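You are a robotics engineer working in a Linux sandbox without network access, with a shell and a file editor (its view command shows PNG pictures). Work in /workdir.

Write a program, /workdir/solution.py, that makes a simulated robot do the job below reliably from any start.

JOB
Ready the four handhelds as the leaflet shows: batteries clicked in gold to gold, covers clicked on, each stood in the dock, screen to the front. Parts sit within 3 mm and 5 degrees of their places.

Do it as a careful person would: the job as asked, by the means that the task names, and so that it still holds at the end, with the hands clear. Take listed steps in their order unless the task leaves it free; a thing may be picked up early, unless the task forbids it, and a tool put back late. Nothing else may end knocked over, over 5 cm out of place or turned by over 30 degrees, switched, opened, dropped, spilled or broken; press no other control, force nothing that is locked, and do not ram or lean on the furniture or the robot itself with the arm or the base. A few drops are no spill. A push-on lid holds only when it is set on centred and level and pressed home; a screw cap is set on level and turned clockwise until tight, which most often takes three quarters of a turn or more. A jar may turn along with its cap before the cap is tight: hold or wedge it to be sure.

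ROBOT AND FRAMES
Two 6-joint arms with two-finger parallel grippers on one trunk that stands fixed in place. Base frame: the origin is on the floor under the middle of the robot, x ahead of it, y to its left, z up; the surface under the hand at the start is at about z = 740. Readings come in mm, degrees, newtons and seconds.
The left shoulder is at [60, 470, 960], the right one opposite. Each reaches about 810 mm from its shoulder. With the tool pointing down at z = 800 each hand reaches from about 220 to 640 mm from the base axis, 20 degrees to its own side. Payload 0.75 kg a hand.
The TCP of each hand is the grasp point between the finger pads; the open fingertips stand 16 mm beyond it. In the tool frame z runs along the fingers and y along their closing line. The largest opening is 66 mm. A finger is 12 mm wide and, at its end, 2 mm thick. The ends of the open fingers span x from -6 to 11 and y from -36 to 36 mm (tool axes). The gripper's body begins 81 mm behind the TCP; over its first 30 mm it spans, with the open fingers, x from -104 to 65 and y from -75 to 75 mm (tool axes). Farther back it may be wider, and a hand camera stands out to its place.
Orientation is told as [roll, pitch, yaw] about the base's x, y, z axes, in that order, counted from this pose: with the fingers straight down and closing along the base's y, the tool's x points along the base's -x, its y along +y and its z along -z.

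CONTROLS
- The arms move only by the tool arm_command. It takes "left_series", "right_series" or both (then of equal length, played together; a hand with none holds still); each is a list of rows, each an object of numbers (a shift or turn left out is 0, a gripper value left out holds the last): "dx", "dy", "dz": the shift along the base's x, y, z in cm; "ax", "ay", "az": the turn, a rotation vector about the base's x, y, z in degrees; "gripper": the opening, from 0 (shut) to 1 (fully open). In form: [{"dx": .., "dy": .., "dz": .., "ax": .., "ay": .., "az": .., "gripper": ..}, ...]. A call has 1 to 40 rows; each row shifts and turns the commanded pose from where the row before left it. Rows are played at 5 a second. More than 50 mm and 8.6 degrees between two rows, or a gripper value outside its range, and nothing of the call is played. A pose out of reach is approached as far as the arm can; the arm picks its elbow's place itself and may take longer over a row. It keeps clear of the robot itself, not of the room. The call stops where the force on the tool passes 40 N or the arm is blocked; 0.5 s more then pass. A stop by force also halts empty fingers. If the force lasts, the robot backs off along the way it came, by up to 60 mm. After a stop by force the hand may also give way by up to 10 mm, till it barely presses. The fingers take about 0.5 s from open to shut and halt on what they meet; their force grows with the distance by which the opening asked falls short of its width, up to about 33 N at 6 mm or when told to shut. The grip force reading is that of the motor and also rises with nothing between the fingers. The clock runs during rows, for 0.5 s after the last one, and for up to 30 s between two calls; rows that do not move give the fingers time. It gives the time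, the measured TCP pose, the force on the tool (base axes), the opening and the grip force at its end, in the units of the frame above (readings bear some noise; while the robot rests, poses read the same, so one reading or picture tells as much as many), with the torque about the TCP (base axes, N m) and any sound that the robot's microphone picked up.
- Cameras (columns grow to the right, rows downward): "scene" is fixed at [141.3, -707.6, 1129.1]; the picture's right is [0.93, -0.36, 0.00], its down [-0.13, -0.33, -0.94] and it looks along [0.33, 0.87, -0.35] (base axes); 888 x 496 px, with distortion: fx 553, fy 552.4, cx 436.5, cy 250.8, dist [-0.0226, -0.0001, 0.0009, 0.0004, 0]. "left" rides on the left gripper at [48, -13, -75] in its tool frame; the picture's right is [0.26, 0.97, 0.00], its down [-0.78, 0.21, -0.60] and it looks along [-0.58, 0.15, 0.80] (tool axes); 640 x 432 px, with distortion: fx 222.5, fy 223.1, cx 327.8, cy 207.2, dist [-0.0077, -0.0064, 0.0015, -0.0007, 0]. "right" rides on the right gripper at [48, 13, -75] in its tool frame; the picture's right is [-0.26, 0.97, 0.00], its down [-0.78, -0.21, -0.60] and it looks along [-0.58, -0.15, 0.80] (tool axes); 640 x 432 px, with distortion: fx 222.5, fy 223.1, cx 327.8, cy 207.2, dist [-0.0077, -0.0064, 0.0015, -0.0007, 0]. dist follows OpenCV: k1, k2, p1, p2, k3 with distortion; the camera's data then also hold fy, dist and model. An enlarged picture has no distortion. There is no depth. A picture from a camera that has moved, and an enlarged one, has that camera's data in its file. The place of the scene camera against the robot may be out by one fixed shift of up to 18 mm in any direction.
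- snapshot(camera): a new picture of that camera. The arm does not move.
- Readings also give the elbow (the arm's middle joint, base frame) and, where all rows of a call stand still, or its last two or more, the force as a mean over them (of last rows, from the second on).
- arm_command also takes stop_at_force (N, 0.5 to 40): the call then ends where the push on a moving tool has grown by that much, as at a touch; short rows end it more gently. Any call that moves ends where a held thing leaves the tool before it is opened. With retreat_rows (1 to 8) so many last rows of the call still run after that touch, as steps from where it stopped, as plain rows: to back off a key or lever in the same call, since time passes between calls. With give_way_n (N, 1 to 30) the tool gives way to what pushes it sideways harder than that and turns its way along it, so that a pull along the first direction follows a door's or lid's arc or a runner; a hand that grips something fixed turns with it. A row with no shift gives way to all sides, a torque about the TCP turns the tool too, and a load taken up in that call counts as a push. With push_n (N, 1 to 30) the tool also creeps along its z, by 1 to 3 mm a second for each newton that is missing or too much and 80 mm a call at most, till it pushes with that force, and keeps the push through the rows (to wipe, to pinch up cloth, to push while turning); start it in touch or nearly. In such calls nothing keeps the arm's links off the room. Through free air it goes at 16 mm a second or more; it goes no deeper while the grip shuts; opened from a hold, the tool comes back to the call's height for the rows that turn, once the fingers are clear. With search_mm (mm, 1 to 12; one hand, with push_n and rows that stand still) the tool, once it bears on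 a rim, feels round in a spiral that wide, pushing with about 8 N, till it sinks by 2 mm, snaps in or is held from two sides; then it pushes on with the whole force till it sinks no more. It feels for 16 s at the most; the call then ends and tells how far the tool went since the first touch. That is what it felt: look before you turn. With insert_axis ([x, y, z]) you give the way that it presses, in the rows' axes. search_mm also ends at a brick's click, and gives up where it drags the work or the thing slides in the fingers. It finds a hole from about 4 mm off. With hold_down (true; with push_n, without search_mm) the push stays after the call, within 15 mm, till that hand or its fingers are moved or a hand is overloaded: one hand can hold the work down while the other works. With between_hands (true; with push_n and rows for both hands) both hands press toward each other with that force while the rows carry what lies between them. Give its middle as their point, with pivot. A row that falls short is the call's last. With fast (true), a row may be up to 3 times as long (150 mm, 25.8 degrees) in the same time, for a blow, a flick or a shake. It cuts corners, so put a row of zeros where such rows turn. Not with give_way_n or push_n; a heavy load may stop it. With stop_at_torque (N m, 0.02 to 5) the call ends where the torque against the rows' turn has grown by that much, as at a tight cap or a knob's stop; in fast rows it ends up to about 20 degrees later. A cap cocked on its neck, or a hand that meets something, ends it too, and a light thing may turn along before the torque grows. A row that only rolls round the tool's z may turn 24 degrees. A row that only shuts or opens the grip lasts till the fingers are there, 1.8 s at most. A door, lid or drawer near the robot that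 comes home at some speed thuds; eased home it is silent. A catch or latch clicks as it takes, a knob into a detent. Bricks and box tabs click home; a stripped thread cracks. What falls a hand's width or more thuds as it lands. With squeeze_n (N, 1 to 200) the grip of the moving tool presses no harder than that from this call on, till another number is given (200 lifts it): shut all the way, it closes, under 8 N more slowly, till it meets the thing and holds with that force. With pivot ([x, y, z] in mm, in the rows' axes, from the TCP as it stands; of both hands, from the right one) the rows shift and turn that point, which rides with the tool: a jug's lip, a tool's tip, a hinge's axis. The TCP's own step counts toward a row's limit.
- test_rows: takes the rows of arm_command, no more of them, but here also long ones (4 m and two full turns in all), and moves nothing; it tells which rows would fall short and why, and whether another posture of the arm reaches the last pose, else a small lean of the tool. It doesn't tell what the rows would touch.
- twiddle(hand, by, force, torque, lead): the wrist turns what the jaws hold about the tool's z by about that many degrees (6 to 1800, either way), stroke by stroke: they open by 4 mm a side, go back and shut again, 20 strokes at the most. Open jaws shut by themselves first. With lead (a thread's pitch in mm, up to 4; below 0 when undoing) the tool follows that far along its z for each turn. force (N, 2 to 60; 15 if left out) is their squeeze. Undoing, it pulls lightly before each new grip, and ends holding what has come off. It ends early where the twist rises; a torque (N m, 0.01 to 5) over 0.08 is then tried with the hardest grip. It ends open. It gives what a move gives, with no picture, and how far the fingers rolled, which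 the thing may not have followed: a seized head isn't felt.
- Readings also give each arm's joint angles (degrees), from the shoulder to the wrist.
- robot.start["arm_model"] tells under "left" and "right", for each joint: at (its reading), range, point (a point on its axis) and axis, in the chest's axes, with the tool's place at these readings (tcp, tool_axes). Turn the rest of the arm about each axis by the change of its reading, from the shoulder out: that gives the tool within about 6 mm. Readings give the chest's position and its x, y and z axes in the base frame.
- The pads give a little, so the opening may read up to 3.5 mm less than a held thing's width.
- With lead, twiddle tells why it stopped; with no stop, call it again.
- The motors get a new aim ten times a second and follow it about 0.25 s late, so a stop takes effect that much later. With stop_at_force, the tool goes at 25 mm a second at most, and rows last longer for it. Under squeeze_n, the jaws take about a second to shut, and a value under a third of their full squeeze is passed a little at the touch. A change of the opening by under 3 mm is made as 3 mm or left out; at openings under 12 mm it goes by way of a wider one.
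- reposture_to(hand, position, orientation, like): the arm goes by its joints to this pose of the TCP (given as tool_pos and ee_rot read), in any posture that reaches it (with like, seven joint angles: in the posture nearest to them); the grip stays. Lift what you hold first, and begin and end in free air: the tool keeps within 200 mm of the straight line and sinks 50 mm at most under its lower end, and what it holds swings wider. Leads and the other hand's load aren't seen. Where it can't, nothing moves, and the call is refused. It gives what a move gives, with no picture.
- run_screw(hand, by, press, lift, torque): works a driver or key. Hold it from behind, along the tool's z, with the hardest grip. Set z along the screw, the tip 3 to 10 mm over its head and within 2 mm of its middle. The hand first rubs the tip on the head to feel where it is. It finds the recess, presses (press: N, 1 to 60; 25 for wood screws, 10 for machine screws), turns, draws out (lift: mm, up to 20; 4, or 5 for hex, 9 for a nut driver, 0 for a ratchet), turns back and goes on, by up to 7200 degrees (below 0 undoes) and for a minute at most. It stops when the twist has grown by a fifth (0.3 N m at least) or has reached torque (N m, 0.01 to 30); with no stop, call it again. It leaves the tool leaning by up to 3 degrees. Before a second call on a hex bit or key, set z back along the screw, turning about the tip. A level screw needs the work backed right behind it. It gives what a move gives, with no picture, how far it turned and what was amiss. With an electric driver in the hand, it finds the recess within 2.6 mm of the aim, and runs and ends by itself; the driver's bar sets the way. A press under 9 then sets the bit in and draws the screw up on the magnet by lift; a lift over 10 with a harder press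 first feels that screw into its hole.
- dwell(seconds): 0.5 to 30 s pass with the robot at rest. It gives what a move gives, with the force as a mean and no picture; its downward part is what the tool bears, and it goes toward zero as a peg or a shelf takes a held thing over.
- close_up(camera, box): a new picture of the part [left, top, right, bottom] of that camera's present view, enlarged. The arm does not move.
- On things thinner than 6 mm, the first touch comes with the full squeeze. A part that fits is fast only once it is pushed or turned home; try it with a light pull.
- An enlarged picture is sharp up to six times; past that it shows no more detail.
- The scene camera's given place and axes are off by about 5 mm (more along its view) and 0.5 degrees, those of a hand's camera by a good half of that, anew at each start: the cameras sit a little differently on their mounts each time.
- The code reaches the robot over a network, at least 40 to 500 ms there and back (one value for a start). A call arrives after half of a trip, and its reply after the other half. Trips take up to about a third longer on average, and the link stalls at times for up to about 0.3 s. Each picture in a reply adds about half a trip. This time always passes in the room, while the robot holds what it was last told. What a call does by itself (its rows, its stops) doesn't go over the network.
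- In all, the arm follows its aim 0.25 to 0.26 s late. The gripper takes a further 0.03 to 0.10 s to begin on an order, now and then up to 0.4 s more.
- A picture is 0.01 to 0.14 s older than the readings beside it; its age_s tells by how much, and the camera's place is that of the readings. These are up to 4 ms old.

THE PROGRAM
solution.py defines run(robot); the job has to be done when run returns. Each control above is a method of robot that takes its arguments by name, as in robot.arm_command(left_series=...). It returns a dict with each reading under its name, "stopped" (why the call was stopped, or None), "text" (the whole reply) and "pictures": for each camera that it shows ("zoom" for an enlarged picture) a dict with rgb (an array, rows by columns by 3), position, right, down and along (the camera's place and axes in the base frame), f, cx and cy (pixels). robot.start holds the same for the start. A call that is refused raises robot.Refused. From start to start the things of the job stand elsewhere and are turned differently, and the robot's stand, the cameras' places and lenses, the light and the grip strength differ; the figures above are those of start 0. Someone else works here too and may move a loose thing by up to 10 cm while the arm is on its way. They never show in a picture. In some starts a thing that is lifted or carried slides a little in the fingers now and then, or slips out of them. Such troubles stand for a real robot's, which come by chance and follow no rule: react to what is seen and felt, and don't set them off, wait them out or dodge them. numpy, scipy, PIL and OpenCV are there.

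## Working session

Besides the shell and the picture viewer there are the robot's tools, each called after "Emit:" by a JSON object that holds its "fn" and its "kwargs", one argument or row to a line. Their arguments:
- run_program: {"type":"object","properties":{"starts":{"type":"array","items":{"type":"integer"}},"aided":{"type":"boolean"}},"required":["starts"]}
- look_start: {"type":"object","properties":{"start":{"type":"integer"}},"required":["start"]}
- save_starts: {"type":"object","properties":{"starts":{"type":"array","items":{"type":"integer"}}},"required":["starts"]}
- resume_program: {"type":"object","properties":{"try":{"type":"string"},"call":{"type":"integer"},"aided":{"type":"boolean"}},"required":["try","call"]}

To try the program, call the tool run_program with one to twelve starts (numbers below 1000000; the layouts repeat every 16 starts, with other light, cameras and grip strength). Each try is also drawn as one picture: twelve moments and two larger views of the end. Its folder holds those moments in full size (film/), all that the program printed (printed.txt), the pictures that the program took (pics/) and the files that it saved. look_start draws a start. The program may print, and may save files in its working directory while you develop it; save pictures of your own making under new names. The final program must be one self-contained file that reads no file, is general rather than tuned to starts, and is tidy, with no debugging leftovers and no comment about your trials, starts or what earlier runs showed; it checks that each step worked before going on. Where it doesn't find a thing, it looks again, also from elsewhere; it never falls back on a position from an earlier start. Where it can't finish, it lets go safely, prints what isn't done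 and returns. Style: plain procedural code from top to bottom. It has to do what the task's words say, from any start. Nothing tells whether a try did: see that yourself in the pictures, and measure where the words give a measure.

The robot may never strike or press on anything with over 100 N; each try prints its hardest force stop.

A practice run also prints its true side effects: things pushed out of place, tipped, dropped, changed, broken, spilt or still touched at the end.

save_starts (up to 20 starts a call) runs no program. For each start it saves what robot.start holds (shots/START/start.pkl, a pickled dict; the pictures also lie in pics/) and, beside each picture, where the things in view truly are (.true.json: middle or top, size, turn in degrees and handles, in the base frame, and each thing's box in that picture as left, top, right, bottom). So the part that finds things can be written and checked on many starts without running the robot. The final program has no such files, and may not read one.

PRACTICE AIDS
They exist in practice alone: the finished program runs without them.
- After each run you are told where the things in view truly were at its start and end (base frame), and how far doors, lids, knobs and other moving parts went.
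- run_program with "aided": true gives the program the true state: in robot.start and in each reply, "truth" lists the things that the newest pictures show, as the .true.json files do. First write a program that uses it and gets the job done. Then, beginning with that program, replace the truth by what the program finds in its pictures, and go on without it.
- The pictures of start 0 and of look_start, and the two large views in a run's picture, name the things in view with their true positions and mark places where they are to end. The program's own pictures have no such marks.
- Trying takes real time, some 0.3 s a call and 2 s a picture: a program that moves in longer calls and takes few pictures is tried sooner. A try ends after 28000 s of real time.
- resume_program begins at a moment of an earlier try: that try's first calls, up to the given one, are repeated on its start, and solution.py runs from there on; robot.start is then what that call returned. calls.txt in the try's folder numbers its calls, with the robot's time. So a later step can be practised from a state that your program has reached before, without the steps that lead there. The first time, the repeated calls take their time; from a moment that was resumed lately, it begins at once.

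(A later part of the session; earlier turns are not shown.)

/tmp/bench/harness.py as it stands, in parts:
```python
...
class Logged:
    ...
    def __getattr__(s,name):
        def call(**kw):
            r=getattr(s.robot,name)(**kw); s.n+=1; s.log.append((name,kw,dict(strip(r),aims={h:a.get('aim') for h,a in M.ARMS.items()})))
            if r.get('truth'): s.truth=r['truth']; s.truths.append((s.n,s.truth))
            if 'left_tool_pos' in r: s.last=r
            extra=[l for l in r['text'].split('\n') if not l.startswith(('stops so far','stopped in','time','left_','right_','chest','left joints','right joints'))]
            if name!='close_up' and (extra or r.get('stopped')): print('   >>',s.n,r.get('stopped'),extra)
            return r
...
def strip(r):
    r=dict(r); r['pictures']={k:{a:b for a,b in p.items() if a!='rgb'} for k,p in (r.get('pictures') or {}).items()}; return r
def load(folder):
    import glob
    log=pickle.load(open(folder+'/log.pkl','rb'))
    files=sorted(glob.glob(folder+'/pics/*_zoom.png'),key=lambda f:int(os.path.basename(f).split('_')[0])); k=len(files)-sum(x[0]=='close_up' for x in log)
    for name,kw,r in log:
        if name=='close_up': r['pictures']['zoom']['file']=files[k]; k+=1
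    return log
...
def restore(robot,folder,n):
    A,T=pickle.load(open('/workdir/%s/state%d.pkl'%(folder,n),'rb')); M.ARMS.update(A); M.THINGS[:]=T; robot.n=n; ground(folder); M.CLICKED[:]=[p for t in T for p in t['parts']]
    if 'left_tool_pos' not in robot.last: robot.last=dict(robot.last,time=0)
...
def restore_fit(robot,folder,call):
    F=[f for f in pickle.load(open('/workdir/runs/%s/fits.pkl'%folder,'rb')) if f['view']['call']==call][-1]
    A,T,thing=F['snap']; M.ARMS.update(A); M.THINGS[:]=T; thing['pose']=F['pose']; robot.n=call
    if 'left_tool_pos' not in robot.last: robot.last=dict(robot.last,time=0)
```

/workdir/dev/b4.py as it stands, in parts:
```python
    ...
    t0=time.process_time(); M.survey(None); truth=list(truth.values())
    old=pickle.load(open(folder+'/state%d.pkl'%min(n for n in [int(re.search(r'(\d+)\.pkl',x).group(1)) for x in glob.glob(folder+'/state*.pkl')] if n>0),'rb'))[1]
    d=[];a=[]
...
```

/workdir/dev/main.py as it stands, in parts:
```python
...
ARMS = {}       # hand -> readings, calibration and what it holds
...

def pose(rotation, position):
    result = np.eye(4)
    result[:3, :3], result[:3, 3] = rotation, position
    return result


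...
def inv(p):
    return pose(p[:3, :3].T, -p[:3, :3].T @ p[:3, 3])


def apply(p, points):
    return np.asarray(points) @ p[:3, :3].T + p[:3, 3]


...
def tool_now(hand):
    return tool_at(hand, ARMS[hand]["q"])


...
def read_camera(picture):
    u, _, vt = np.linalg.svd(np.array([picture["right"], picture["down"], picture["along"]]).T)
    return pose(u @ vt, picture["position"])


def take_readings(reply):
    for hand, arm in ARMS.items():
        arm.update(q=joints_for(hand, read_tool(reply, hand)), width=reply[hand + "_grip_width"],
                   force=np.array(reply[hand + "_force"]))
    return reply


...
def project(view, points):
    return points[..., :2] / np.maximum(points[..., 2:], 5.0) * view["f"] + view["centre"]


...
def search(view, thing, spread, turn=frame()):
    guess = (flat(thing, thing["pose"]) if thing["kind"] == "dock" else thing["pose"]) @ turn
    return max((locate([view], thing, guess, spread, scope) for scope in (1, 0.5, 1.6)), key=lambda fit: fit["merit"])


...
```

View /workdir/dev/v.png

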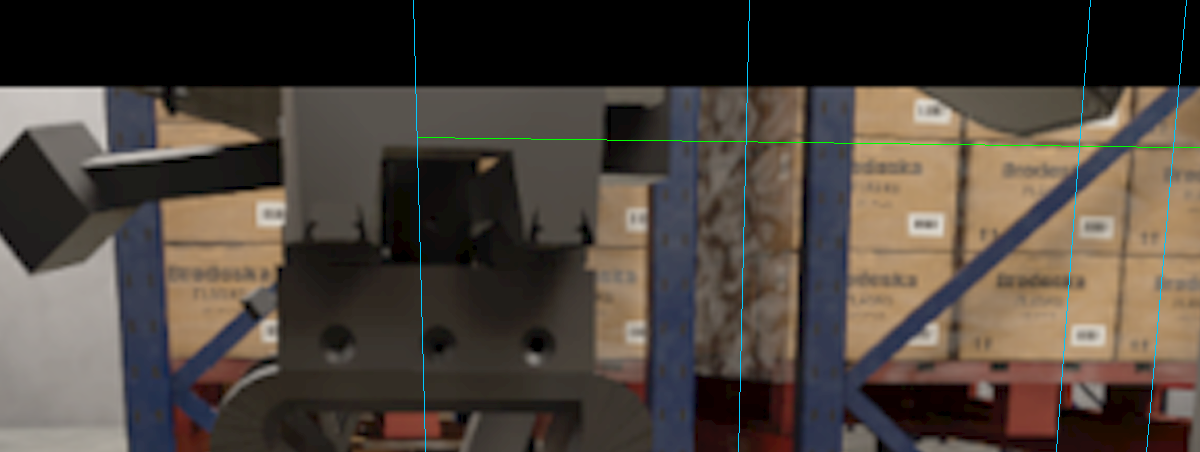

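```bash
cd /workdir/dev; cat > h3.py <<'P'
from harness import *
import json,glob,re
ims=[]
for f in sys.argv[1:]:
    folder='/workdir/runs/'+f; log=load(folder)
    n=max(int(re.search(r'(\d+)\.pkl',x).group(1)) for x in glob.glob(folder+'/state*.pkl'))
    A,T=pickle.load(open(folder+'/state%d.pkl'%n,'rb')); M.ARMS.update(A)
    last=[r for n,k,r in log if 'left_tool_pos' in r][-1]; M.take_readings(last)
    p=log[0][2]['pictures']['scene']; cam=M.read_camera(p)
    im=cv2.imread(sorted(glob.glob(folder+'/film/11*'))[0])[21:378]; s=im.shape[1]/888; Z=2
    im=cv2.resize(im,None,fx=Z/s,fy=Z/s,interpolation=cv2.INTER_CUBIC); im=np.uint8(255*(im/255)**0.55)
    tool=M.tool_now('right'); v={'f':p['f'],'centre':np.array([p['cx'],p['cy']])}
    def px(P): return tuple((M.project(v,M.apply(M.inv(cam)@tool,np.array(P,float)))*Z).astype(int))
    print(f,p['position'],px([0,0,-200]))
    for z in (-81,-111,-141,-171,-200):
        cv2.line(im,px([0,0,z]),px([-160,0,z]),(0,255,0),1)
        cv2.putText(im,str(z),px([-163,0,z]),0,0.5,(0,0,255),1)
    for x in (0,-50,-104,-120,-140):
        cv2.line(im,px([x,0,0]),px([x,0,-200]),(255,200,0),1); cv2.putText(im,str(x),px([x,0,8]),0,0.5,(0,0,255),1)
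    u,w=px([-40,0,-100]); im=cv2.copyMakeBorder(im,400,400,400,400,0); ims.append(im[w+50:w+750,u:u+800])
cv2.imwrite('v.png',np.hstack(ims))
P
python3 h3.py 052_start344 052_start348
```

```text
052_start344 [ 261.9 -856.  1114.6] (np.int64(895), np.int64(-216))
052_start348 [ 274.6 1026.1 1251.2] (np.int64(876), np.int64(179))
```

View /workdir/dev/v.png

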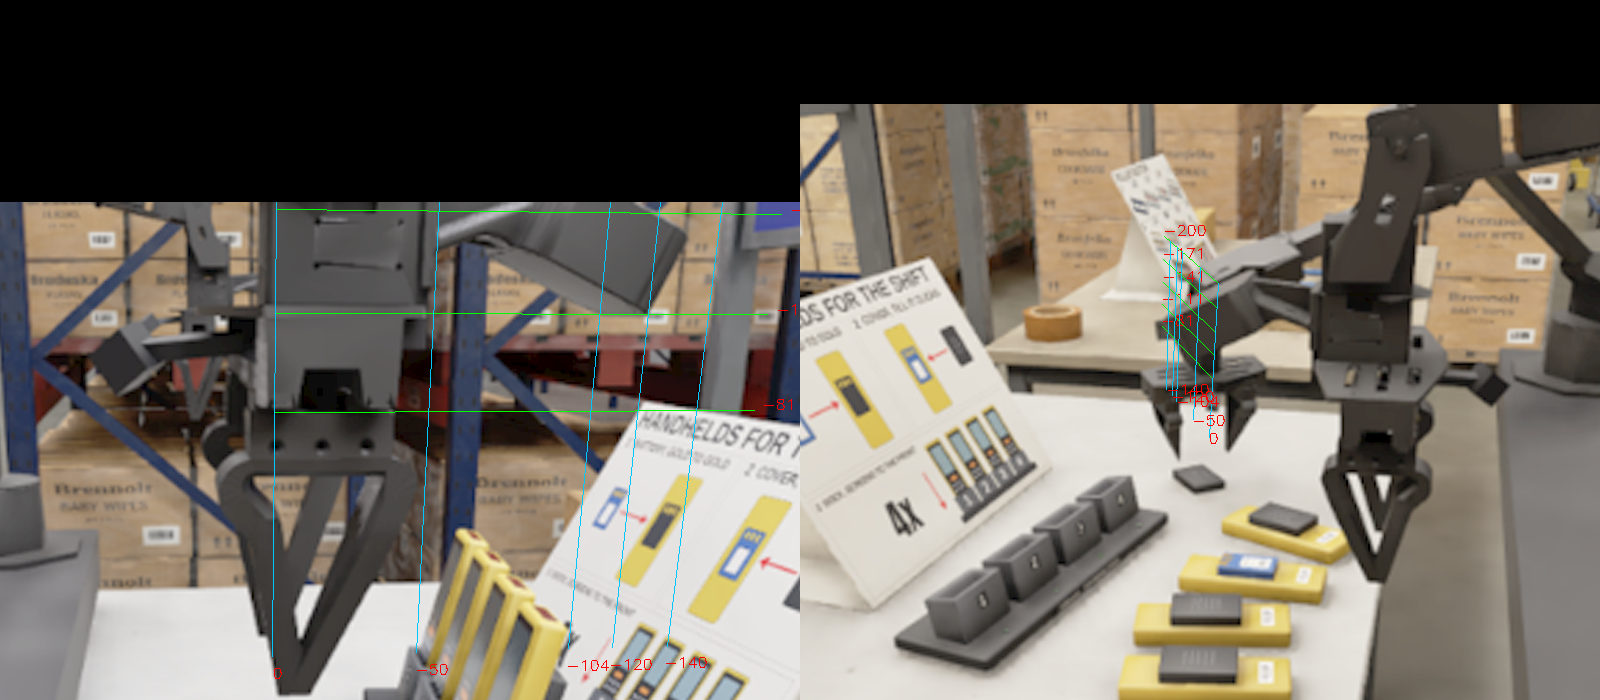

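```bash
cd /workdir && grep -n "BODY_BOXES" -r src | head && sed -n 1,140p src/3_motion.py
```

```text
src/3_motion.py:12:BODY_BOXES = [(frame(-18, 0, -116), np.array([172, 150, 70])), (frame(50, 0, -80), np.array([36, 60, 30])),
src/3_motion.py:14:BODY = np.concatenate([box_points(at, size, 30) for at, size in BODY_BOXES])
src/3_motion.py:124:    boxes = obstacles(ARMS[hand]["held"]) + [(other @ at, size) for at, size in BODY_BOXES]
# ---------------------------------------------------------------- moving

ROW_KEYS = ("dx", "dy", "dz", "ax", "ay", "az")
DROOP = np.radians([0, 0.19, 0.13, 0, 0, 0])      # per N m: how far a joint rests from its command
GIVE = np.radians([0.25, 0.25, 0.25, 0.5, 0.5, 0.5])   # per N m: how far a joint yields to a push
STICK = 0.25 * DEG                                # how far the command leads before the first joint begins to move
UP = np.array([0, 0, 1.0])
OPEN = 66.0
DECK = (frame(-13, 0, 736), np.array([400, 1400, 200.0]))     # the robot's own base, with the margin that it keeps


BODY_BOXES = [(frame(-18, 0, -116), np.array([172, 150, 70])), (frame(50, 0, -80), np.array([36, 60, 30])),
              (frame(0, 0, -200), np.array([80, 80, 80]))]
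BODY = np.concatenate([box_points(at, size, 30) for at, size in BODY_BOXES])


def hand_points(width):
    """Points on the hand's surface in the tool frame: the fingers first."""
    sections = np.array([finger_sections(width, side) for side in (-1, 1)])
    between = [sections[:, :-1] + share * np.diff(sections, axis=1) for share in (0, 0.25, 0.5, 0.75)]
    return np.r_[np.reshape(between, (-1, 3)), BODY]


def obstacles(*ignored):
    return [DECK] + [box for thing in THINGS if not any(thing is other for other in ignored) for box in boxes_of(thing)]


def leaflet_zone():
    """The space behind the dock in which the leaflet stands."""
    feet = [frame(base["pose"][0, 3] + 110, base["pose"][1, 3], TABLE, pitch=15) for base in things("dock")]
    return [(foot @ frame(100, 0, 140), np.array([200, 640, 280])) for foot in feet]


def gap_between(points, boxes, result=200.0):
    """The least distance of the points from the boxes, unless the given result is less."""
    low, high = points.min(0), points.max(0)
    for at, size in boxes:
        if np.linalg.norm(np.clip(at[:3, 3], low, high) - at[:3, 3]) < np.linalg.norm(size) / 2 + result:
            beyond = np.abs((points - at[:3, 3]) @ at[:3, :3]) - size / 2
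            gaps = np.linalg.norm(np.maximum(beyond, 0), axis=1) + np.minimum(beyond.max(1), 0)
            result = min(result, gaps.min())
    return result


def clearance(points, boxes):
    return gap_between(points, boxes, points[:, 2].min() - TABLE)


def moving_points(hand):
    """The hand and what it holds, in the tool frame."""
    arm = ARMS[hand]
    load = boxes_of(arm["held"], inv(arm["grasp"])) if arm["held"] else []
    return np.concatenate([hand_points(arm["width"])] + [box_points(at, size, 20) for at, size in load])


def note(reply):
    """Takes in the readings and sounds of a reply; a held thing goes with its hand."""
    take_readings(reply)
    for hand, arm in ARMS.items():
        arm["clicked"] |= "snap" in reply["text"]
        if arm["held"]:
            arm["held"]["pose"] = tool_now(hand) @ inv(arm["grasp"])
    return reply


def rows_between(hand, start, end, longest):
    """Rows that take the command from one set of joint angles straight to another."""
    count = 1
    while True:
        tools = [chain(hand, q)[0] for q in np.linspace(start, end, count + 1)]
        steps = np.array([difference(b, a) for a, b in zip(tools, tools[1:])]) / np.repeat([10, DEG], 3)
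        excess = max(np.linalg.norm(steps[:, :3], axis=1).max() * 10 / longest,
                     np.linalg.norm(steps[:, 3:], axis=1).max() / 8.2)
        if excess <= 1:
            return [dict(zip(ROW_KEYS, map(float, step))) for step in steps]
        count = max(count + 1, int(count * excess))


def play(robot, hand, rows):
    """Plays rows and tells why they stopped, if they did; the commands then start afresh from where the arms are."""
    for first in range(0, len(rows), 40):
        try:
            reply = note(robot.arm_command(**{hand + "_series": rows[first:first + 40]}))
        except robot.Refused as refusal:
            reply = {"stopped": f"refused: {refusal}", "text": ""}
        if reply["stopped"] or "out of reach" in reply["text"]:
            for either in ARMS:
                ARMS[either].update(aim=aim_for(either, ARMS[either]["q"]), adrift=True)
            return reply["stopped"] or "out of reach"
    return None


def command(robot, hand, aims, longest=45):
    """Sends the command through these joint angles."""
    arm = ARMS[hand]
    aims = [arm["aim"]] + [np.clip(aim, JOINT_MIN, JOINT_MAX) for aim in aims]
    arm["aim"] = aims[-1]
    stopped = play(robot, hand, [row for a, b in zip(aims, aims[1:]) for row in rows_between(hand, a, b, longest)])
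    if stopped:
        raise Mishap(f"the {hand} hand was stopped: {stopped}")


def anchor(robot, hand):
    """Gives the present aim as an absolute pose, so that the relative rows count from a known one."""
    arm = ARMS[hand]
    tool = chain(hand, arm["aim"])[0]
    r = (tool @ DOWN)[:3, :3]
    angles = np.array([np.arctan2(r[2, 1], r[2, 2]), -np.arcsin(r[2, 0]), np.arctan2(r[1, 0], r[0, 0])]) / DEG
    try:
        note(robot.reposture_to(hand=hand, position=tool[:3, 3].tolist(), orientation=angles.tolist(),
                                like=np.insert(arm["aim"] / DEG, 2, 0).tolist()))
        arm["adrift"] = False
    except robot.Refused:
        pass


def aim_for(hand, q):
    return q - DROOP * weight_torques(hand, q)


def route(hand, goal):
    """Joint angles for the lowest way to the goal that keeps clear of everything."""
    points, other = moving_points(hand), tool_now(OTHER[hand])
    boxes = obstacles(ARMS[hand]["held"]) + [(other @ at, size) for at, size in BODY_BOXES]
    start = tool_now(hand)
    lows = [apply(tool, points)[:, 2].min() for tool in (start, goal)]
    needed = min(18, *[clearance(apply(tool, points), boxes) - 4 for tool in (start, goal)])
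    best = -np.inf, None
    for height in TABLE + np.array([45, 60, 80, 105, 140, 200]):
        ends = [solve(hand, raised(tool, max(0, height - low))) for tool, low in zip((start, goal), lows)]
        way = [ARMS[hand]["q"]]
        for q in np.linspace(*ends, 2 + int(np.abs(ends[1] - ends[0]).max() / (15 * DEG))):
            tool = tool_at(hand, q)
            lack = height - apply(tool, points)[:, 2].min()
            lifted = solve(hand, raised(tool, lack)) if lack > 3 else q
            way.append(lifted if np.abs(lifted - q).max() < 45 * DEG else q)
        way.append(solve(hand, goal))
        least = min(clearance(apply(tool_at(hand, q), points), boxes)
                    for a, b in zip(way, way[1:]) for q in np.linspace(a, b, 4, endpoint=False))
        best = max(best, (least, way), key=lambda option: option[0])
```

```bash
cd /workdir && cat dev/b9.py && cat dev/wrap_full.py && cat dev/sub.py && ls -d */ && ls tries 2>/dev/null | tail -30
```

```text
"""next move after a later survey: b9.py folder:n"""
from b1 import *
for a in sys.argv[1:]:
    f,n=a.split(':'); V,truth=views_and_truth('/workdir/runs/'+f,int(n)); M.find_things(V[:14],expected(),[150,150]); t0=time.process_time()
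    step,args=M.next_move(); print(a,M.lacking(),'%.0fs'%(time.process_time()-t0),step and step.__name__,[x if isinstance(x,(str,int)) or x is None else x['kind']+show(x['pose']) if isinstance(x,dict) else show(x) if np.shape(x)==(4,4) else x for x in args or []],flush=True)
import sys; sys.path.insert(0,'/workdir/dev')
from harness import *
import harness as H
def run(robot):
    robot=Logged(robot); trace(robot)
    try: M.run(robot); print('docked',len(M.docked()),'calls',robot.n,'mishaps',H.MISHAPS)
    except Exception: say(traceback.format_exc()); print('failed',robot.n)
    finally: finish(robot)
def sub(f,a,b):
    f='/workdir/'+f; s=open(f).read(); assert s.count(a)==1,(f,a,s.count(a)); open(f,'w').write(s.replace(a,b))
dev/
old/
pics/
runs/
shots/
src/
start0/
```

```bash
cd /workdir && cat src/5_plan.py
```

```text
# ---------------------------------------------------------------- planning grasps

HOVER = 45.0
TIP_DEPTH = {"battery": 1.5, "cover": -2.0, "handheld": -3.5}     # lowest fingertip, from the thing's middle


def opening_for(thing):
    return min(OPEN, SIZE[thing["kind"]][0] + 20)


def fingertips(lean, flip):
    """The tool with its fingertips on the origin, closing along x; a positive lean lifts the camera over them."""
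    tool = frame(yaw=-90 if flip else 90) @ frame(pitch=lean) @ DOWN @ frame(-3, 0, -11)
    return raised(tool, -apply(tool, finger_sections(0, 1)[0])[:, 2].min())


def grasp_on(kind, along, lean, flip):
    """The tool in the thing's frame, closing across its width."""
    return frame(0, along, TIP_DEPTH[kind]) @ fingertips(lean, flip)


def part_grasps(kind):
    """Grasps of a battery or cover, each with a cost for its lean and for being off the middle."""
    return [(grasp_on(kind, along, lean, flip), (lean / (13 if lean > 0 else 10)) ** 2 + abs(along) / 2)
            for along in (0, -12, 12) for lean in (0, -10, 10, -20, 20, -28, 30, -36) for flip in (False, True)]


# Grasps of a part that lies upside down, near the end at which the camera is.
TURNING = [(OVER @ end @ frame(0, 13, -2) @ fingertips(lean, True), (lean / 13) ** 2)
           for end in (frame(), HALF_TURN) for lean in (0, -10, 10, -20, 20, -28, 30)]


def strain(hand, tool, thing, *near, back=UP):
    """A cost for having the hand there, open around the thing or else shut: for joints near their limits and tight gaps."""
    room = min(spare(hand, tool), spare(hand, shifted(tool, back * HOVER)) + 3)
    if room < 6:
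        return np.inf
    points = apply(tool, hand_points(opening_for(thing) if thing else 0))
    fingers, body = points[:-len(BODY)], points[-len(BODY):]
    finger_gap, body_gap = clearance(fingers, obstacles(thing, *near)), clearance(body, obstacles(thing))
    if finger_gap < 2 or body_gap < 5:
        return np.inf
    return (max(0, 24 - room) ** 2 / 40 + max(0, 6 - finger_gap) + max(0, 20 - body_gap) / 3
            + max(0, 5 - clearance(body, leaflet_zone())) / 4)


def strains(thing, at, grasps, *near):
    """The strain of every grasp for either hand, with the thing at this pose."""
    return np.array([[strain(hand, at @ grasp, thing, *near) + cost / 2 for grasp, cost in grasps] for hand in SIDE])


def is_loaded(thing, unless=None):
    return any(other["on"] is thing and other is not unless for other in THINGS)


def misses(thing):
    return sum(distance(at, thing["pose"]) < 15 for at in MISSES)


def take_strains(thing, at, grasps):
    """The strains of picking the thing up. It is not taken if it lies on edge or under another, or was missed twice."""
    barred = abs(at[2, 0]) > 0.45 or is_loaded(thing) or misses(thing) > 1
    return strains(thing, at, grasps, thing["on"] if abs(at[2, 2]) > 0.98 else None) + (np.inf if barred else 0)


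def cheapest(costs, grasps):
    row, column = np.unravel_index(costs.argmin(), costs.shape)
    return costs[row, column], list(SIDE)[row], grasps[column][0]


def seats(kind):
    return [SEAT[kind], SEAT[kind] @ HALF_TURN] if kind == "cover" else [SEAT[kind]]


def rests(kind, handheld):
    """Where a part can lie crosswise on a handheld, to be taken up afresh."""
    top = [raised(SEAT[part], SIZE[part][2] / 2) for part in handheld["parts"]] or [frame(0, -48, 10)]
    return [raised(top[-1], SIZE[kind][2] / 2) @ frame(yaw=turn) for turn in (-90, 90)]


def needing(kind):
    return [handheld for handheld in things("handheld") if handheld["parts"] == PARTS[:PARTS.index(kind)] and is_flat(handheld)]


def plan_part(kind):
    """The next move of a part, as hand, grasp, part, handheld and the place on it: its seat or a rest on the way."""
    grasps, parts, needy = part_grasps(kind), things(kind), needing(kind)
    if not parts or not needy:
        return None
    takes = [take_strains(part, part["pose"], grasps) for part in parts]
    resting = [part for part in parts if part["on"]]
    puts = [[(strains(parts[0], handheld["pose"] @ seat, grasps, handheld, *resting), handheld, seat) for seat in seats(kind)]
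            for handheld in needy]
    stops = [(strains(parts[0], handheld["pose"] @ rest, grasps, handheld), handheld, rest)
             for handheld in things("handheld") if is_flat(handheld) and not is_loaded(handheld)
             for rest in rests(kind, handheld)]
    moves = {}
    for (i, part), j in product(enumerate(parts), range(len(needy))):
        options = [(np.inf, None)]
        for put, handheld, seat in [] if is_loaded(needy[j], unless=part) else puts[j]:
            cost, hand, grasp = cheapest(takes[i] + put, grasps)
            options.append((cost, (hand, grasp, part, handheld, seat)))
            for stop, other, rest in stops:
                cost, hand, grasp = cheapest(takes[i] + stop, grasps)
                cost += (0.5 * (stop + put).min() + 6 + 6 * (kind not in other["parts"]) + 50 * (other is handheld)
                         + 200 * bool(part["on"]))
                options.append((cost, (hand, grasp, part, other, rest)))
        moves[i, j] = min(options, key=lambda option: option[0])
    count = min(len(parts), len(needy))
    pairs = min((list(zip(some, others)) for some in permutations(range(len(parts)), count)
                 for others in combinations(range(len(needy)), count)),
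                key=lambda pairs: sum(min(moves[pair][0], 1000) for pair in pairs))
    return best_of((moves[i, j][0] - 100 * bool(parts[i]["on"]), moves[i, j][1]) for i, j in pairs)


def room_around(thing, at):
    return gap_between(box_points(at, SIZE[thing["kind"]], 15), obstacles(thing))


def touches(thing):
    """Ways to set the shut fingertips on the face that is up, each with a cost."""
    at, size = thing["pose"], SIZE[thing["kind"]]
    top = np.abs(at[2, :3]).argmax()
    places = [(apply(at, size * np.insert(shares, top, np.sign(at[2, top]) / 2)), 14 * np.hypot(*shares))
              for shares in np.array([(0, 0), (0, 0.28), (0, -0.28), (0.25, 0), (-0.25, 0)])]
    return [(inv(at) @ frame(*place, yaw=turn) @ fingertips(lean, False), cost + (lean / 20) ** 2)
            for place, cost in places for turn in range(0, 360, 30) for lean in (0, -20, 20, 36)]


def drags(thing):
    """Ways to slide the thing with shut fingertips: the cost, where it ends, and how it is done.

    The way may be as tight as its start. A thing on edge is best drawn over so that its top face comes up.
    """
    at = thing["pose"]
    least = np.clip(room_around(thing, at), -4, 4) - 4
    for hand in SIDE:
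        cost, touch = min(((strain(hand, raised(at @ tool, 6), None) + cost, tool) for tool, cost in touches(thing)),
                          key=lambda option: option[0])
        for length, turn in product((50, 80, 120, 160), range(0, 360, 30)):
            way = (flat(thing, at) @ frame(yaw=turn))[:3, 0]
            end, toward_top = flat(thing, shifted(at, way * length)), way @ at[:3, 2]
            room = min([room_around(thing, shifted(at, way * part)) for part in range(20, length, 20)] + [room_around(thing, end)])
            total = (cost + strain(hand, shifted(at @ touch, way * length), None, thing) + length / 20
                     + max(0, 12 - room) + 3 * toward_top - 10 * abs(toward_top))
            if np.isfinite(total) and inset(end) > 10 and room > least:
                yield total, end, (hand, thing, touch, way * length)


def best_of(options):
    cost, choice = min(options, key=lambda option: option[0], default=(np.inf, None))
    return choice if np.isfinite(cost) else None


def plan_drag(kind):
    """How a thing that cannot be taken, or lies on another, can be slid to where it can; or else as far as may be."""
    grasps = LIFTING if kind == "handheld" else part_grasps(kind) + TURNING
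    stuck = [thing for thing in things(kind)
             if thing["slot"] is None and (thing["on"] or np.isinf(take_strains(thing, thing["pose"], grasps).min()))]
    return best_of((cost + min(strains(thing, end, grasps).min(), 200 - distance(end, thing["pose"]) / 2), way)
                   for thing in stuck for cost, end, way in drags(thing))


def free_spots(thing, near):
    """Poses on the table that leave room around the thing, with its present face up; the nearest come first."""
    now = flat(thing, near)
    places = [frame(x, y, now[2, 3]) for x in range(270, 671, 25) for y in range(-650, 651, 25)]
    places = [place for place in places if inset(place) > SIZE[thing["kind"]][1] / 3] + [pose(np.eye(3), now[:3, 3])]
    for place, turn in sorted(product(places, range(-180, 180, 30)),
                              key=lambda spot: distance(spot[0], now) + abs(spot[1]) / 2):
        at = place @ frame(yaw=turn) @ pose(now[:3, :3], [0, 0, 0])
        if room_around(thing, at) > 22:
            yield at


def handheld_grasps(alongs, leans, flips, skews):
    """Grasps of a handheld from its back and from its screen, each with a cost."""
    return [(face @ frame(z=-abs(skew) / 4, pitch=skew) @ grasp_on("handheld", along, lean, flip),
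             (lean / 14) ** 2 + abs(along - alongs[0]) / 5)
            for face, along, lean, flip, skew in product((frame(), OVER), alongs, leans, flips, skews)]


def face_of(grasp):
    """1 for a grasp from the back, -1 for one from the screen."""
    return -np.sign(grasp[2, 2])


def is_skew(grasp):
    """A skew grasp takes two opposite edges. It reaches a far slot, but holds the handheld only while that is upright."""
    return abs(grasp[2, 1]) > 0.1


LIFTING = handheld_grasps((0, -15), (0, -12, 12, -24, 24, 34), (False, True), (0,))
DOCKING = handheld_grasps((48,), (0, -10, -20, -30), (True,), (0, 13, -13))     # near the upper end, camera above it
NOT_SKEW = np.array([np.inf if is_skew(grasp) else 0 for grasp, _ in DOCKING])
INSERTION = 62.0

# Where the left hand may give a thing to the right one: x, y, z, turn, tilt and roll.
MEETINGS = list(product((330, 390, 440), (0, -50, 50), (915, 960), (0, -15, 15), (0, 15, 30), (0, -45, 45)))
SKEW_MEETINGS = list(product((330, 290), (0, 50, 100), (960, 1000), (-55, -70), (15, 0), (0,)))


def slot_strains(handheld, slot):
    """The strain of every docking grasp for either hand in the slot; skew ones count only where no other will do."""
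    at = slot_pose(slot)
    costs = np.array([[strain(hand, at @ grasp, handheld, back=at[:3, 1] * INSERTION / HOVER) + cost / 2
                       if spare(hand, at @ grasp @ frame(z=-HOVER)) > 3 else np.inf
                       for grasp, cost in DOCKING] for hand in SIDE])
    return costs + NOT_SKEW if np.isfinite(costs + NOT_SKEW).any() else costs


def stays_upright(hand, grasp, start, end):
    way = np.linspace(solve(hand, start @ grasp), solve(hand, end @ grasp), 6)
    return all((tool_at(hand, q) @ inv(grasp))[2, 1] > np.cos(36 * DEG) for q in way)


def plan_meeting(giver, given, taken, thing, slot=None):
    """Where a thing can pass from one grasp to another, upright between the hands, maybe on its way to a slot."""
    s, taker, options = SIDE[giver], OTHER[giver], []
    for x, y, z, turn, tilt, roll in SKEW_MEETINGS if is_skew(taken) else MEETINGS:
        at = frame(x, s * y, z, yaw=s * turn) @ frame(roll=90 + s * tilt) @ frame(pitch=180 * (s * face_of(given) > 0))
        at = at @ frame(yaw=roll + 180 * (taken[1, 0] < 0))
        tools = [(hand, at @ grasp @ frame(z=-gap)) for hand, grasp in ((giver, given), (taker, taken)) for gap in (0, 70)]
        room = min(spare(hand, tool) for hand, tool in tools)
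        detour = z - 915 + abs(roll) + abs(y) / 2 + abs(turn) + 2 * max(0, 70 - inset(at))
        options.append((max(0, 26 - room) + detour / 25, room, at, tools))
    for _, room, at, tools in sorted(options, key=lambda option: option[0]):
        if (room > 10 and all(clearance(apply(tool, hand_points(OPEN)), obstacles(thing)) > 22 for _, tool in tools)
                and (not is_skew(taken) or stays_upright(taker, taken, at, raised(slot_pose(slot), INSERTION)))):
            return at
    return None


def plan_turn(kind):
    """How a part that lies upside down can pass to the other hand: hand, grasp, the other hand's grasp and part."""
    options = [(cost, hand, grasp, part) for part in things(kind)
               for hand, costs in zip(SIDE, take_strains(part, part["pose"], TURNING))
               for cost, (grasp, _) in zip(costs, TURNING) if np.isfinite(cost)]
    for _, hand, grasp, part in sorted(options, key=lambda option: option[0]):
        taken = frame(yaw=180 * (grasp[1, 0] < 0)) @ frame(0, -11, -2) @ fingertips(-10, True)
        if plan_meeting(hand, grasp, taken, part) is not None:
            return hand, grasp, taken, part
    return None


def ways_to_dock(handheld, at, puts):
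    """From this pose to each slot: the cost, the hand and grasp that pick up and, if another, the grasp that docks."""
    direct, lifts, ways = take_strains(handheld, at, DOCKING), take_strains(handheld, at, LIFTING), []
    underside = np.array([0 if face_of(grasp) * at[2, 2] < 0 else np.inf for grasp, _ in DOCKING])
    for slot, put in puts.items():
        ways.append((*cheapest(direct + put + NOT_SKEW, DOCKING), None, handheld, slot))
        for hand, lift, take in zip(SIDE, lifts, put[::-1] + underside):
            cost = lift.min() + take.min() + 5
            move = hand, LIFTING[lift.argmin()][0], DOCKING[take.argmin()][0], handheld, slot
            if np.isfinite(cost) and not (is_skew(move[2]) and plan_meeting(*move) is None):
                ways.append((cost, *move))
    return ways


def plan_for_slots(puts):
    """The best move toward one of these slots: straight there, or to a spot in the middle if that is hard."""
    ways = [way for handheld in undocked() for way in ways_to_dock(handheld, handheld["pose"], puts)]
    if min(way[0] for way in ways) > 30:
        middle = min((frame(x) for x in range(330, 500, 20)), key=lambda at: max(0, 70 - inset(at)))[:3, 3]
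        for handheld in undocked():
            lifts = take_strains(handheld, handheld["pose"], LIFTING)
            for spot in islice(free_spots(handheld, pose(handheld["pose"][:3, :3], middle)), 0, 600, 7):
                cost, hand, grasp = cheapest(lifts + strains(handheld, spot, LIFTING), LIFTING)
                if cost < 30:
                    cost += min(way[0] for way in ways_to_dock(handheld, spot, puts)) + 15
                    ways.append((cost, hand, grasp, None, handheld, spot))
    return best_of((way[0], way[1:]) for way in ways)


def plan_handheld():
    """The next move of a handheld: hand, grasp, the other hand's grasp, handheld, and a slot or a spot on the way.

    Far slots come first, while there are still handhelds to choose from.
    """
    if not undocked() or not things("dock"):
        return None
    taken = [handheld["slot"] for handheld in docked()]
    puts = {slot: slot_strains(undocked()[0], slot) for slot in range(len(SLOTS)) if slot not in taken}
    far = {slot: put for slot, put in puts.items() if np.isinf(put + NOT_SKEW).all()}
    return far and plan_for_slots(far) or plan_for_slots(puts)
```

```bash
cd /workdir && cat src/6_steps.py
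```

```text
# ---------------------------------------------------------------- handling things

ON_TABLE = spread_of(5, 5, 3, 0.7, 0.7, 4)
ON_TOP = spread_of(5, 5, 4, 3, 3, 4)
STANDING = spread_of(7, 7, 3, 0.6, 0.6, 1.5)       # for the dock, which is taken to be level
NEARLY = spread_of(2, 2, 1.5, 0.5, 0.5, 1.5)
IN_FINGERS = spread_of(1.5, 3, 2.5, 5, 2, 2)
FROM_AFAR = spread_of(7, 7, 7, 2.5, 2.5, 2.5)      # for a thing that was last seen in another posture of the arms
RIM = {"battery": 5.0, "cover": 9.0}               # how far above its seat a part rests that has missed it
DOCK_BIAS = 1.1                                    # the dock's dark edges make it look so much nearer than it is
AIMS = [(0, 0), (0, 0), (0.7, 0.7), (-0.7, -0.7), (0.7, -0.7), (-0.7, 0.7), (0, 0)]


def see(view, thing, spread):
    """Corrects the thing's pose from the view; tells whether it was found.

    A fit far from the expected pose has to be a clear one. The dock's dark back and a thing between the fingers
    show fewer of their edges.
    """
    fit = search(view, thing, spread)
    if not fit["good"]:
        wide = search(view, thing, 2.5 * spread)
        needed = 0.38 if thing["kind"] == "dock" else 0.5 if any(arm["held"] is thing for arm in ARMS.values()) else 1
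        if wide["good"] and wide["share"] > 0.8 and wide["count"] > fit["count"]:
            fit = wide
        elif fit["count"] < 50 or fit["share"] < needed:
            return False
    thing["pose"] = fit["pose"]
    for hand, arm in ARMS.items():
        if arm["held"] is thing:
            arm["grasp"] = inv(thing["pose"]) @ tool_now(hand)
    return True


def inspect(robot, hand, thing=None, spread=None):
    """Looks at what the hand holds and at another thing, and corrects their poses."""
    sought = [pair for pair in ((ARMS[hand]["held"], IN_FINGERS), (thing, spread)) if pair[0]]
    view = look_at(robot, hand, *[boxes_of(thing)[0] for thing, _ in sought])
    for thing, spread in sought:
        if not see(view, thing, spread):
            raise Mishap(f"the {thing['kind']} is not where it was")


def close_in(robot, hand, goal, back, gap):
    if not approach(robot, hand, goal, back, gap, stride=5):
        raise Mishap(f"something is in the way of the {hand} hand")


def holds(hand, thing):
    return abs(ARMS[hand]["width"] - SIZE[thing["kind"]][0] + 1) < 4


def close_on(robot, hand, thing):
    set_grip(robot, hand, 0)
    if not holds(hand, thing):
        set_grip(robot, hand, opening_for(thing))
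        raise Mishap(f"the {hand} hand did not get hold of the {thing['kind']}")
    ARMS[hand].update(held=thing, grasp=inv(thing["pose"]) @ tool_now(hand))


def hover_over(robot, hand, thing, tool, width):
    """Brings the hand over a thing and corrects its pose. Only from so near is it plain which way round it lies."""
    park(robot, OTHER[hand])
    set_grip(robot, hand, width)
    travel(robot, hand, raised(thing["pose"] @ tool, HOVER))
    view, spread = look_at(robot, hand, boxes_of(thing)[0]), ON_TABLE if is_flat(thing) else ON_TOP
    found = see(view, thing, spread)
    fits = [search(view, thing, spread, turn) for turn in (TURNS if thing["kind"] in PARTS else ENDS)]
    best = max(fits, key=worth)
    if best["share"] > 0.8 and worth(best) > 1.5 * fits[0]["merit"]:
        thing["pose"] = best["pose"]
        raise Mishap(f"the {thing['kind']} lies another way round")
    if not found and misses(thing) < 2:
        MISSES.append(thing["pose"])
        raise Mishap(f"the {thing['kind']} is not where it was")


def pick(robot, hand, thing, grasp):
    hover_over(robot, hand, thing, grasp, opening_for(thing))
    MISSES.append(thing["pose"])
    close_in(robot, hand, thing["pose"] @ grasp, UP, 22)
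    inspect(robot, hand, thing, NEARLY)
    close_in(robot, hand, thing["pose"] @ grasp, UP, 0)
    close_on(robot, hand, thing)
    MISSES.pop()
    thing.update(on=None, origin=thing["pose"])
    back_off(robot, hand, UP * 35)
    inspect(robot, hand)


def let_go(robot, hand, back):
    """Eases the push, opens and draws back."""
    arm = ARMS[hand]
    back_off(robot, hand, np.zeros(3))
    thing, arm["held"] = arm["held"], None
    set_grip(robot, hand, opening_for(thing))
    back_off(robot, hand, back * HOVER)


def lower(robot, hand, at):
    """Lowers what the hand holds until it rests; tells whether that is at this pose."""
    ARMS[hand]["clicked"] = False
    goal = at @ ARMS[hand]["grasp"]
    if approach(robot, hand, goal, UP, 2):
        press(robot, hand, UP, 6)
    return offset_from(hand, goal, UP)[0] < 8


def set_down(robot, hand, spots):
    """Lays what the hand holds on the first of the spots that it reaches and finds empty, or else right below."""
    arm = ARMS[hand]
    thing = arm["held"]
    for spot in islice((spot for spot in spots if strain(hand, raised(spot @ arm["grasp"], 4), thing) < 12), 4):
        travel(robot, hand, raised(spot @ arm["grasp"], HOVER))
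        if lower(robot, hand, spot):
            break
        back_off(robot, hand, UP * HOVER)
    else:
        lower(robot, hand, raised(thing["pose"], -clearance(apply(tool_now(hand), moving_points(hand)), obstacles(thing))))
    let_go(robot, hand, UP)
    thing["pose"] = flat(thing, thing["pose"])


def drag(robot, hand, thing, touch, shift):
    """Presses the shut fingertips on the thing and slides it. One that lay askew may come to lie anyhow."""
    lay_flat = is_flat(thing)
    hover_over(robot, hand, thing, touch, OPEN)
    ARMS[hand]["clicked"] = False
    set_grip(robot, hand, 0)
    approach(robot, hand, thing["pose"] @ touch, UP, 2)
    press(robot, hand, UP, 7)
    slide(robot, hand, shift)
    thing["pose"] = shifted(thing["pose"], shift)
    back_off(robot, hand, UP * HOVER)
    set_grip(robot, hand, OPEN)
    if lay_flat:
        inspect(robot, hand, thing, ON_TABLE * 2)
    else:
        survey(robot)


def bring(robot, hand, handheld, place, gap):
    """Brings the held part over a place on the handheld, to within the gap; gives the tool's pose at the place."""
    for spread, left in ((ON_TABLE, 10), (NEARLY, 0)):
        inspect(robot, hand, handheld, spread)
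        goal = handheld["pose"] @ place @ ARMS[hand]["grasp"]
        if spare(hand, goal) < 1:
            raise Mishap(f"the {hand} hand cannot reach the handheld")
        approach(robot, hand, goal, UP, gap + left, stride=6)
    return goal


def leave_in_seat(robot, hand, part, handheld):
    """Lets the part go; if it has clicked by then, it counts as one with the handheld."""
    part["on"] = handheld
    try:
        let_go(robot, hand, UP)
    finally:
        if ARMS[hand]["clicked"]:
            forget(part)
            handheld["parts"] = handheld["parts"] + [part["kind"]]
            CLICKED.append(part["kind"])


def fit_part(robot, hand, part, handheld, seat):
    """Lowers the part into its seat, anew if it lands on the rim, and presses it until it clicks.

    A part that is in but does not click is left there, to be taken up with a better hold.
    """
    arm, kind = ARMS[hand], part["kind"]
    arm["clicked"] = False
    for x, y in AIMS:
        goal = bring(robot, hand, handheld, seat @ frame(x, y), RIM[kind] + 2)
        press(robot, hand, UP, 9)
        if arm["clicked"] or offset_from(hand, goal, UP)[0] < RIM[kind] / 2:
            break
        back_off(robot, hand, np.zeros(3))
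        back_off(robot, hand, UP * 32)
    else:
        raise Mishap(f"the {kind} does not go into its seat")
    try:
        press(robot, hand, UP, 32)
    finally:
        leave_in_seat(robot, hand, part, handheld)
    inspect(robot, hand, handheld, ON_TABLE)


def hangs_on(robot, hand, part, handheld):
    """Whether the handheld has come up with the part that was lifted from it."""
    lifted = dict(handheld, pose=part["pose"] @ inv(part["origin"]) @ handheld["pose"])
    view = look_at(robot, hand, boxes_of(lifted)[0])
    return worth(search(view, lifted, IN_FINGERS)) > search(view, handheld, NEARLY)["merit"]


def move_part(robot, hand, grasp, part, handheld, place):
    """Takes a part to its seat in the handheld, or to a rest on it. One that lifts its handheld has clicked in unheard."""
    pick(robot, hand, part, grasp)
    under = [other for other in needing(part["kind"]) if distance(part["origin"], other["pose"] @ SEAT[part["kind"]]) < 7]
    if under and hangs_on(robot, hand, part, under[0]):
        lower(robot, hand, part["origin"])
        ARMS[hand]["clicked"] = True
        leave_in_seat(robot, hand, part, under[0])
        return
    travel(robot, hand, raised(handheld["pose"] @ place @ ARMS[hand]["grasp"], 42))
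    if any(angle(place, seat) < 1 for seat in seats(part["kind"])):
        fit_part(robot, hand, part, handheld, place)
    else:
        bring(robot, hand, handheld, place, 3)
        lower(robot, hand, handheld["pose"] @ place)
        part["on"] = handheld
        let_go(robot, hand, UP)


def hand_over(robot, giver, grasp, slot=None):
    """The other hand takes the held thing by this grasp."""
    taker, thing = OTHER[giver], ARMS[giver]["held"]
    meeting = plan_meeting(giver, ARMS[giver]["grasp"], grasp, thing, slot)
    if meeting is None:
        raise Mishap("the hands cannot meet")
    travel(robot, giver, meeting @ ARMS[giver]["grasp"])
    set_grip(robot, taker, OPEN)
    travel(robot, taker, thing["pose"] @ grasp @ frame(z=-68))
    for spread, gap in ((FROM_AFAR, 36), (NEARLY, 0)):
        inspect(robot, taker, thing, spread)
        goal = thing["pose"] @ grasp
        close_in(robot, taker, goal, -goal[:3, 2], gap)
    close_on(robot, taker, thing)
    let_go(robot, giver, -tool_now(giver)[:3, 2])
    park(robot, giver)
    inspect(robot, taker)


def turn_over(robot, hand, grasp, other_grasp, part):
    """Passes a part that lies upside down to the other hand, which lays it down the right way up."""
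    pick(robot, hand, part, grasp)
    hand_over(robot, hand, other_grasp)
    set_down(robot, OTHER[hand], free_spots(part, frame(420, -200 * SIDE[hand])))
    survey(robot)


def dock(robot, hand, slot):
    """Slides the held handheld down a cup and lets it lean on the rear wall."""
    arm, handheld, base = ARMS[hand], ARMS[hand]["held"], things("dock")[0]
    place = SLOTS[slot] @ frame(0, -74, 0.7 - DOCK_BIAS * face_of(arm["grasp"]), roll=-2.5) @ frame(0, 74)
    up = slot_pose(slot)[:3, 1]
    travel(robot, hand, shifted(base["pose"] @ place @ arm["grasp"], up * (INSERTION + 10)))
    arm["clicked"] = False
    for _ in range(4):
        for gap in (46, 2):
            inspect(robot, hand, base, STANDING)
            goal = base["pose"] @ place @ arm["grasp"]
            approach(robot, hand, goal, up, gap, stride=8)
        press(robot, hand, up, 6)
        if 2.5 < offset_from(hand, goal, up)[0] < 15:
            press(robot, hand, up, 14)
        inspect(robot, hand, base, STANDING)
        if stands_at(handheld, place, 4):
            break
        back_off(robot, hand, up * (INSERTION + 5 - offset_from(hand, goal, up)[0]))
    else:
        raise Mishap("the handheld does not go into the dock")
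    let_go(robot, hand, -tool_now(hand)[:3, 2])
    handheld["pose"] = slot_pose(slot) @ LEAN
    view = look_at(robot, hand, boxes_of(handheld)[0], boxes_of(base)[1 + slot])
    if not (see(view, base, STANDING) and see(view, handheld, AS_LEFT) and stands_at(handheld, SLOTS[slot] @ LEAN)):
        raise Mishap("the handheld does not stand properly in the dock")
    handheld["slot"] = slot


def move_handheld(robot, hand, grasp, other_grasp, handheld, target):
    """Takes a handheld into a slot of the dock, or to a spot from which it can be docked."""
    pick(robot, hand, handheld, grasp)
    if other_grasp is not None:
        hand_over(robot, hand, other_grasp, target)
        hand = OTHER[hand]
    if isinstance(target, int):
        dock(robot, hand, target)
    else:
        set_down(robot, hand, [target])


# ---------------------------------------------------------------- the job

ROUNDS = 16     # how often the table is looked over at the most
MOVES = 30      # how many moves are made at the most before it is looked over again


def withdraw(robot):
    """Gets both hands clear, and lays down what they still hold."""
    for hand, arm in sorted(ARMS.items(), key=lambda item: bool(item[1]["held"])):
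        if arm["held"]:
            set_grip(robot, hand, 0)
        if arm["held"] and not holds(hand, arm["held"]):
            arm["held"] = None
        thing = arm["held"]
        if not thing:
            if clearance(apply(tool_now(hand), moving_points(hand)), obstacles()) < 25:
                back_off(robot, hand, -tool_now(hand)[:3, 2] * HOVER)
            park(robot, hand)
            continue
        if clearance(apply(tool_now(hand), moving_points(hand)), obstacles(thing)) < 15:
            back_off(robot, hand, (thing["pose"][:3, 1] if thing["pose"][2, 1] > 0.8 else UP) * HOVER)
        face = pose(thing["origin"][:3, :3], thing["origin"][:3, 3])
        set_down(robot, hand, free_spots(thing, face if face[2, 2] * face_of(arm["grasp"]) > 0 else face @ OVER))


def next_move():
    """The step that brings the job on, with its arguments: batteries come first, then covers, then the dock."""
    plans = [(step, plan, [kind]) for kind in PARTS
             for step, plan in ((move_part, plan_part), (turn_over, plan_turn), (drag, plan_drag))]
    for step, plan, subject in plans + [(move_handheld, plan_handheld, []), (drag, plan_drag, ["handheld"])]:
        arguments = plan(*subject)
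        if arguments:
            return step, arguments
    return None, None


def work(robot):
    """Goes on with the job for as long as a move can be found; tells whether any was made."""
    for count in range(MOVES):
        step, arguments = next_move()
        if not step:
            return count > 0
        step(robot, *arguments)
    return True


def report():
    """Prints what is not done."""
    for kind in PARTS:
        if CLICKED.count(kind) < COUNT:
            print(f"Not done: {COUNT - CLICKED.count(kind)} of the handhelds have no {kind} clicked in.")
    if len(docked()) < COUNT:
        print(f"Not done: {COUNT - len(docked())} of the handhelds do not stand in the dock.")


def run(robot):
    start_arms(robot.start)
    for _ in range(ROUNDS):
        try:
            if THINGS:
                withdraw(robot)
            survey(robot)
            if not work(robot):
                break
        except (Mishap, robot.Refused) as mishap:
            print(f"Looking the table over again: {mishap}.")
    try:
        withdraw(robot)
    except (Mishap, robot.Refused) as mishap:
        print(f"The hands are not clear: {mishap}.")
    report()
```

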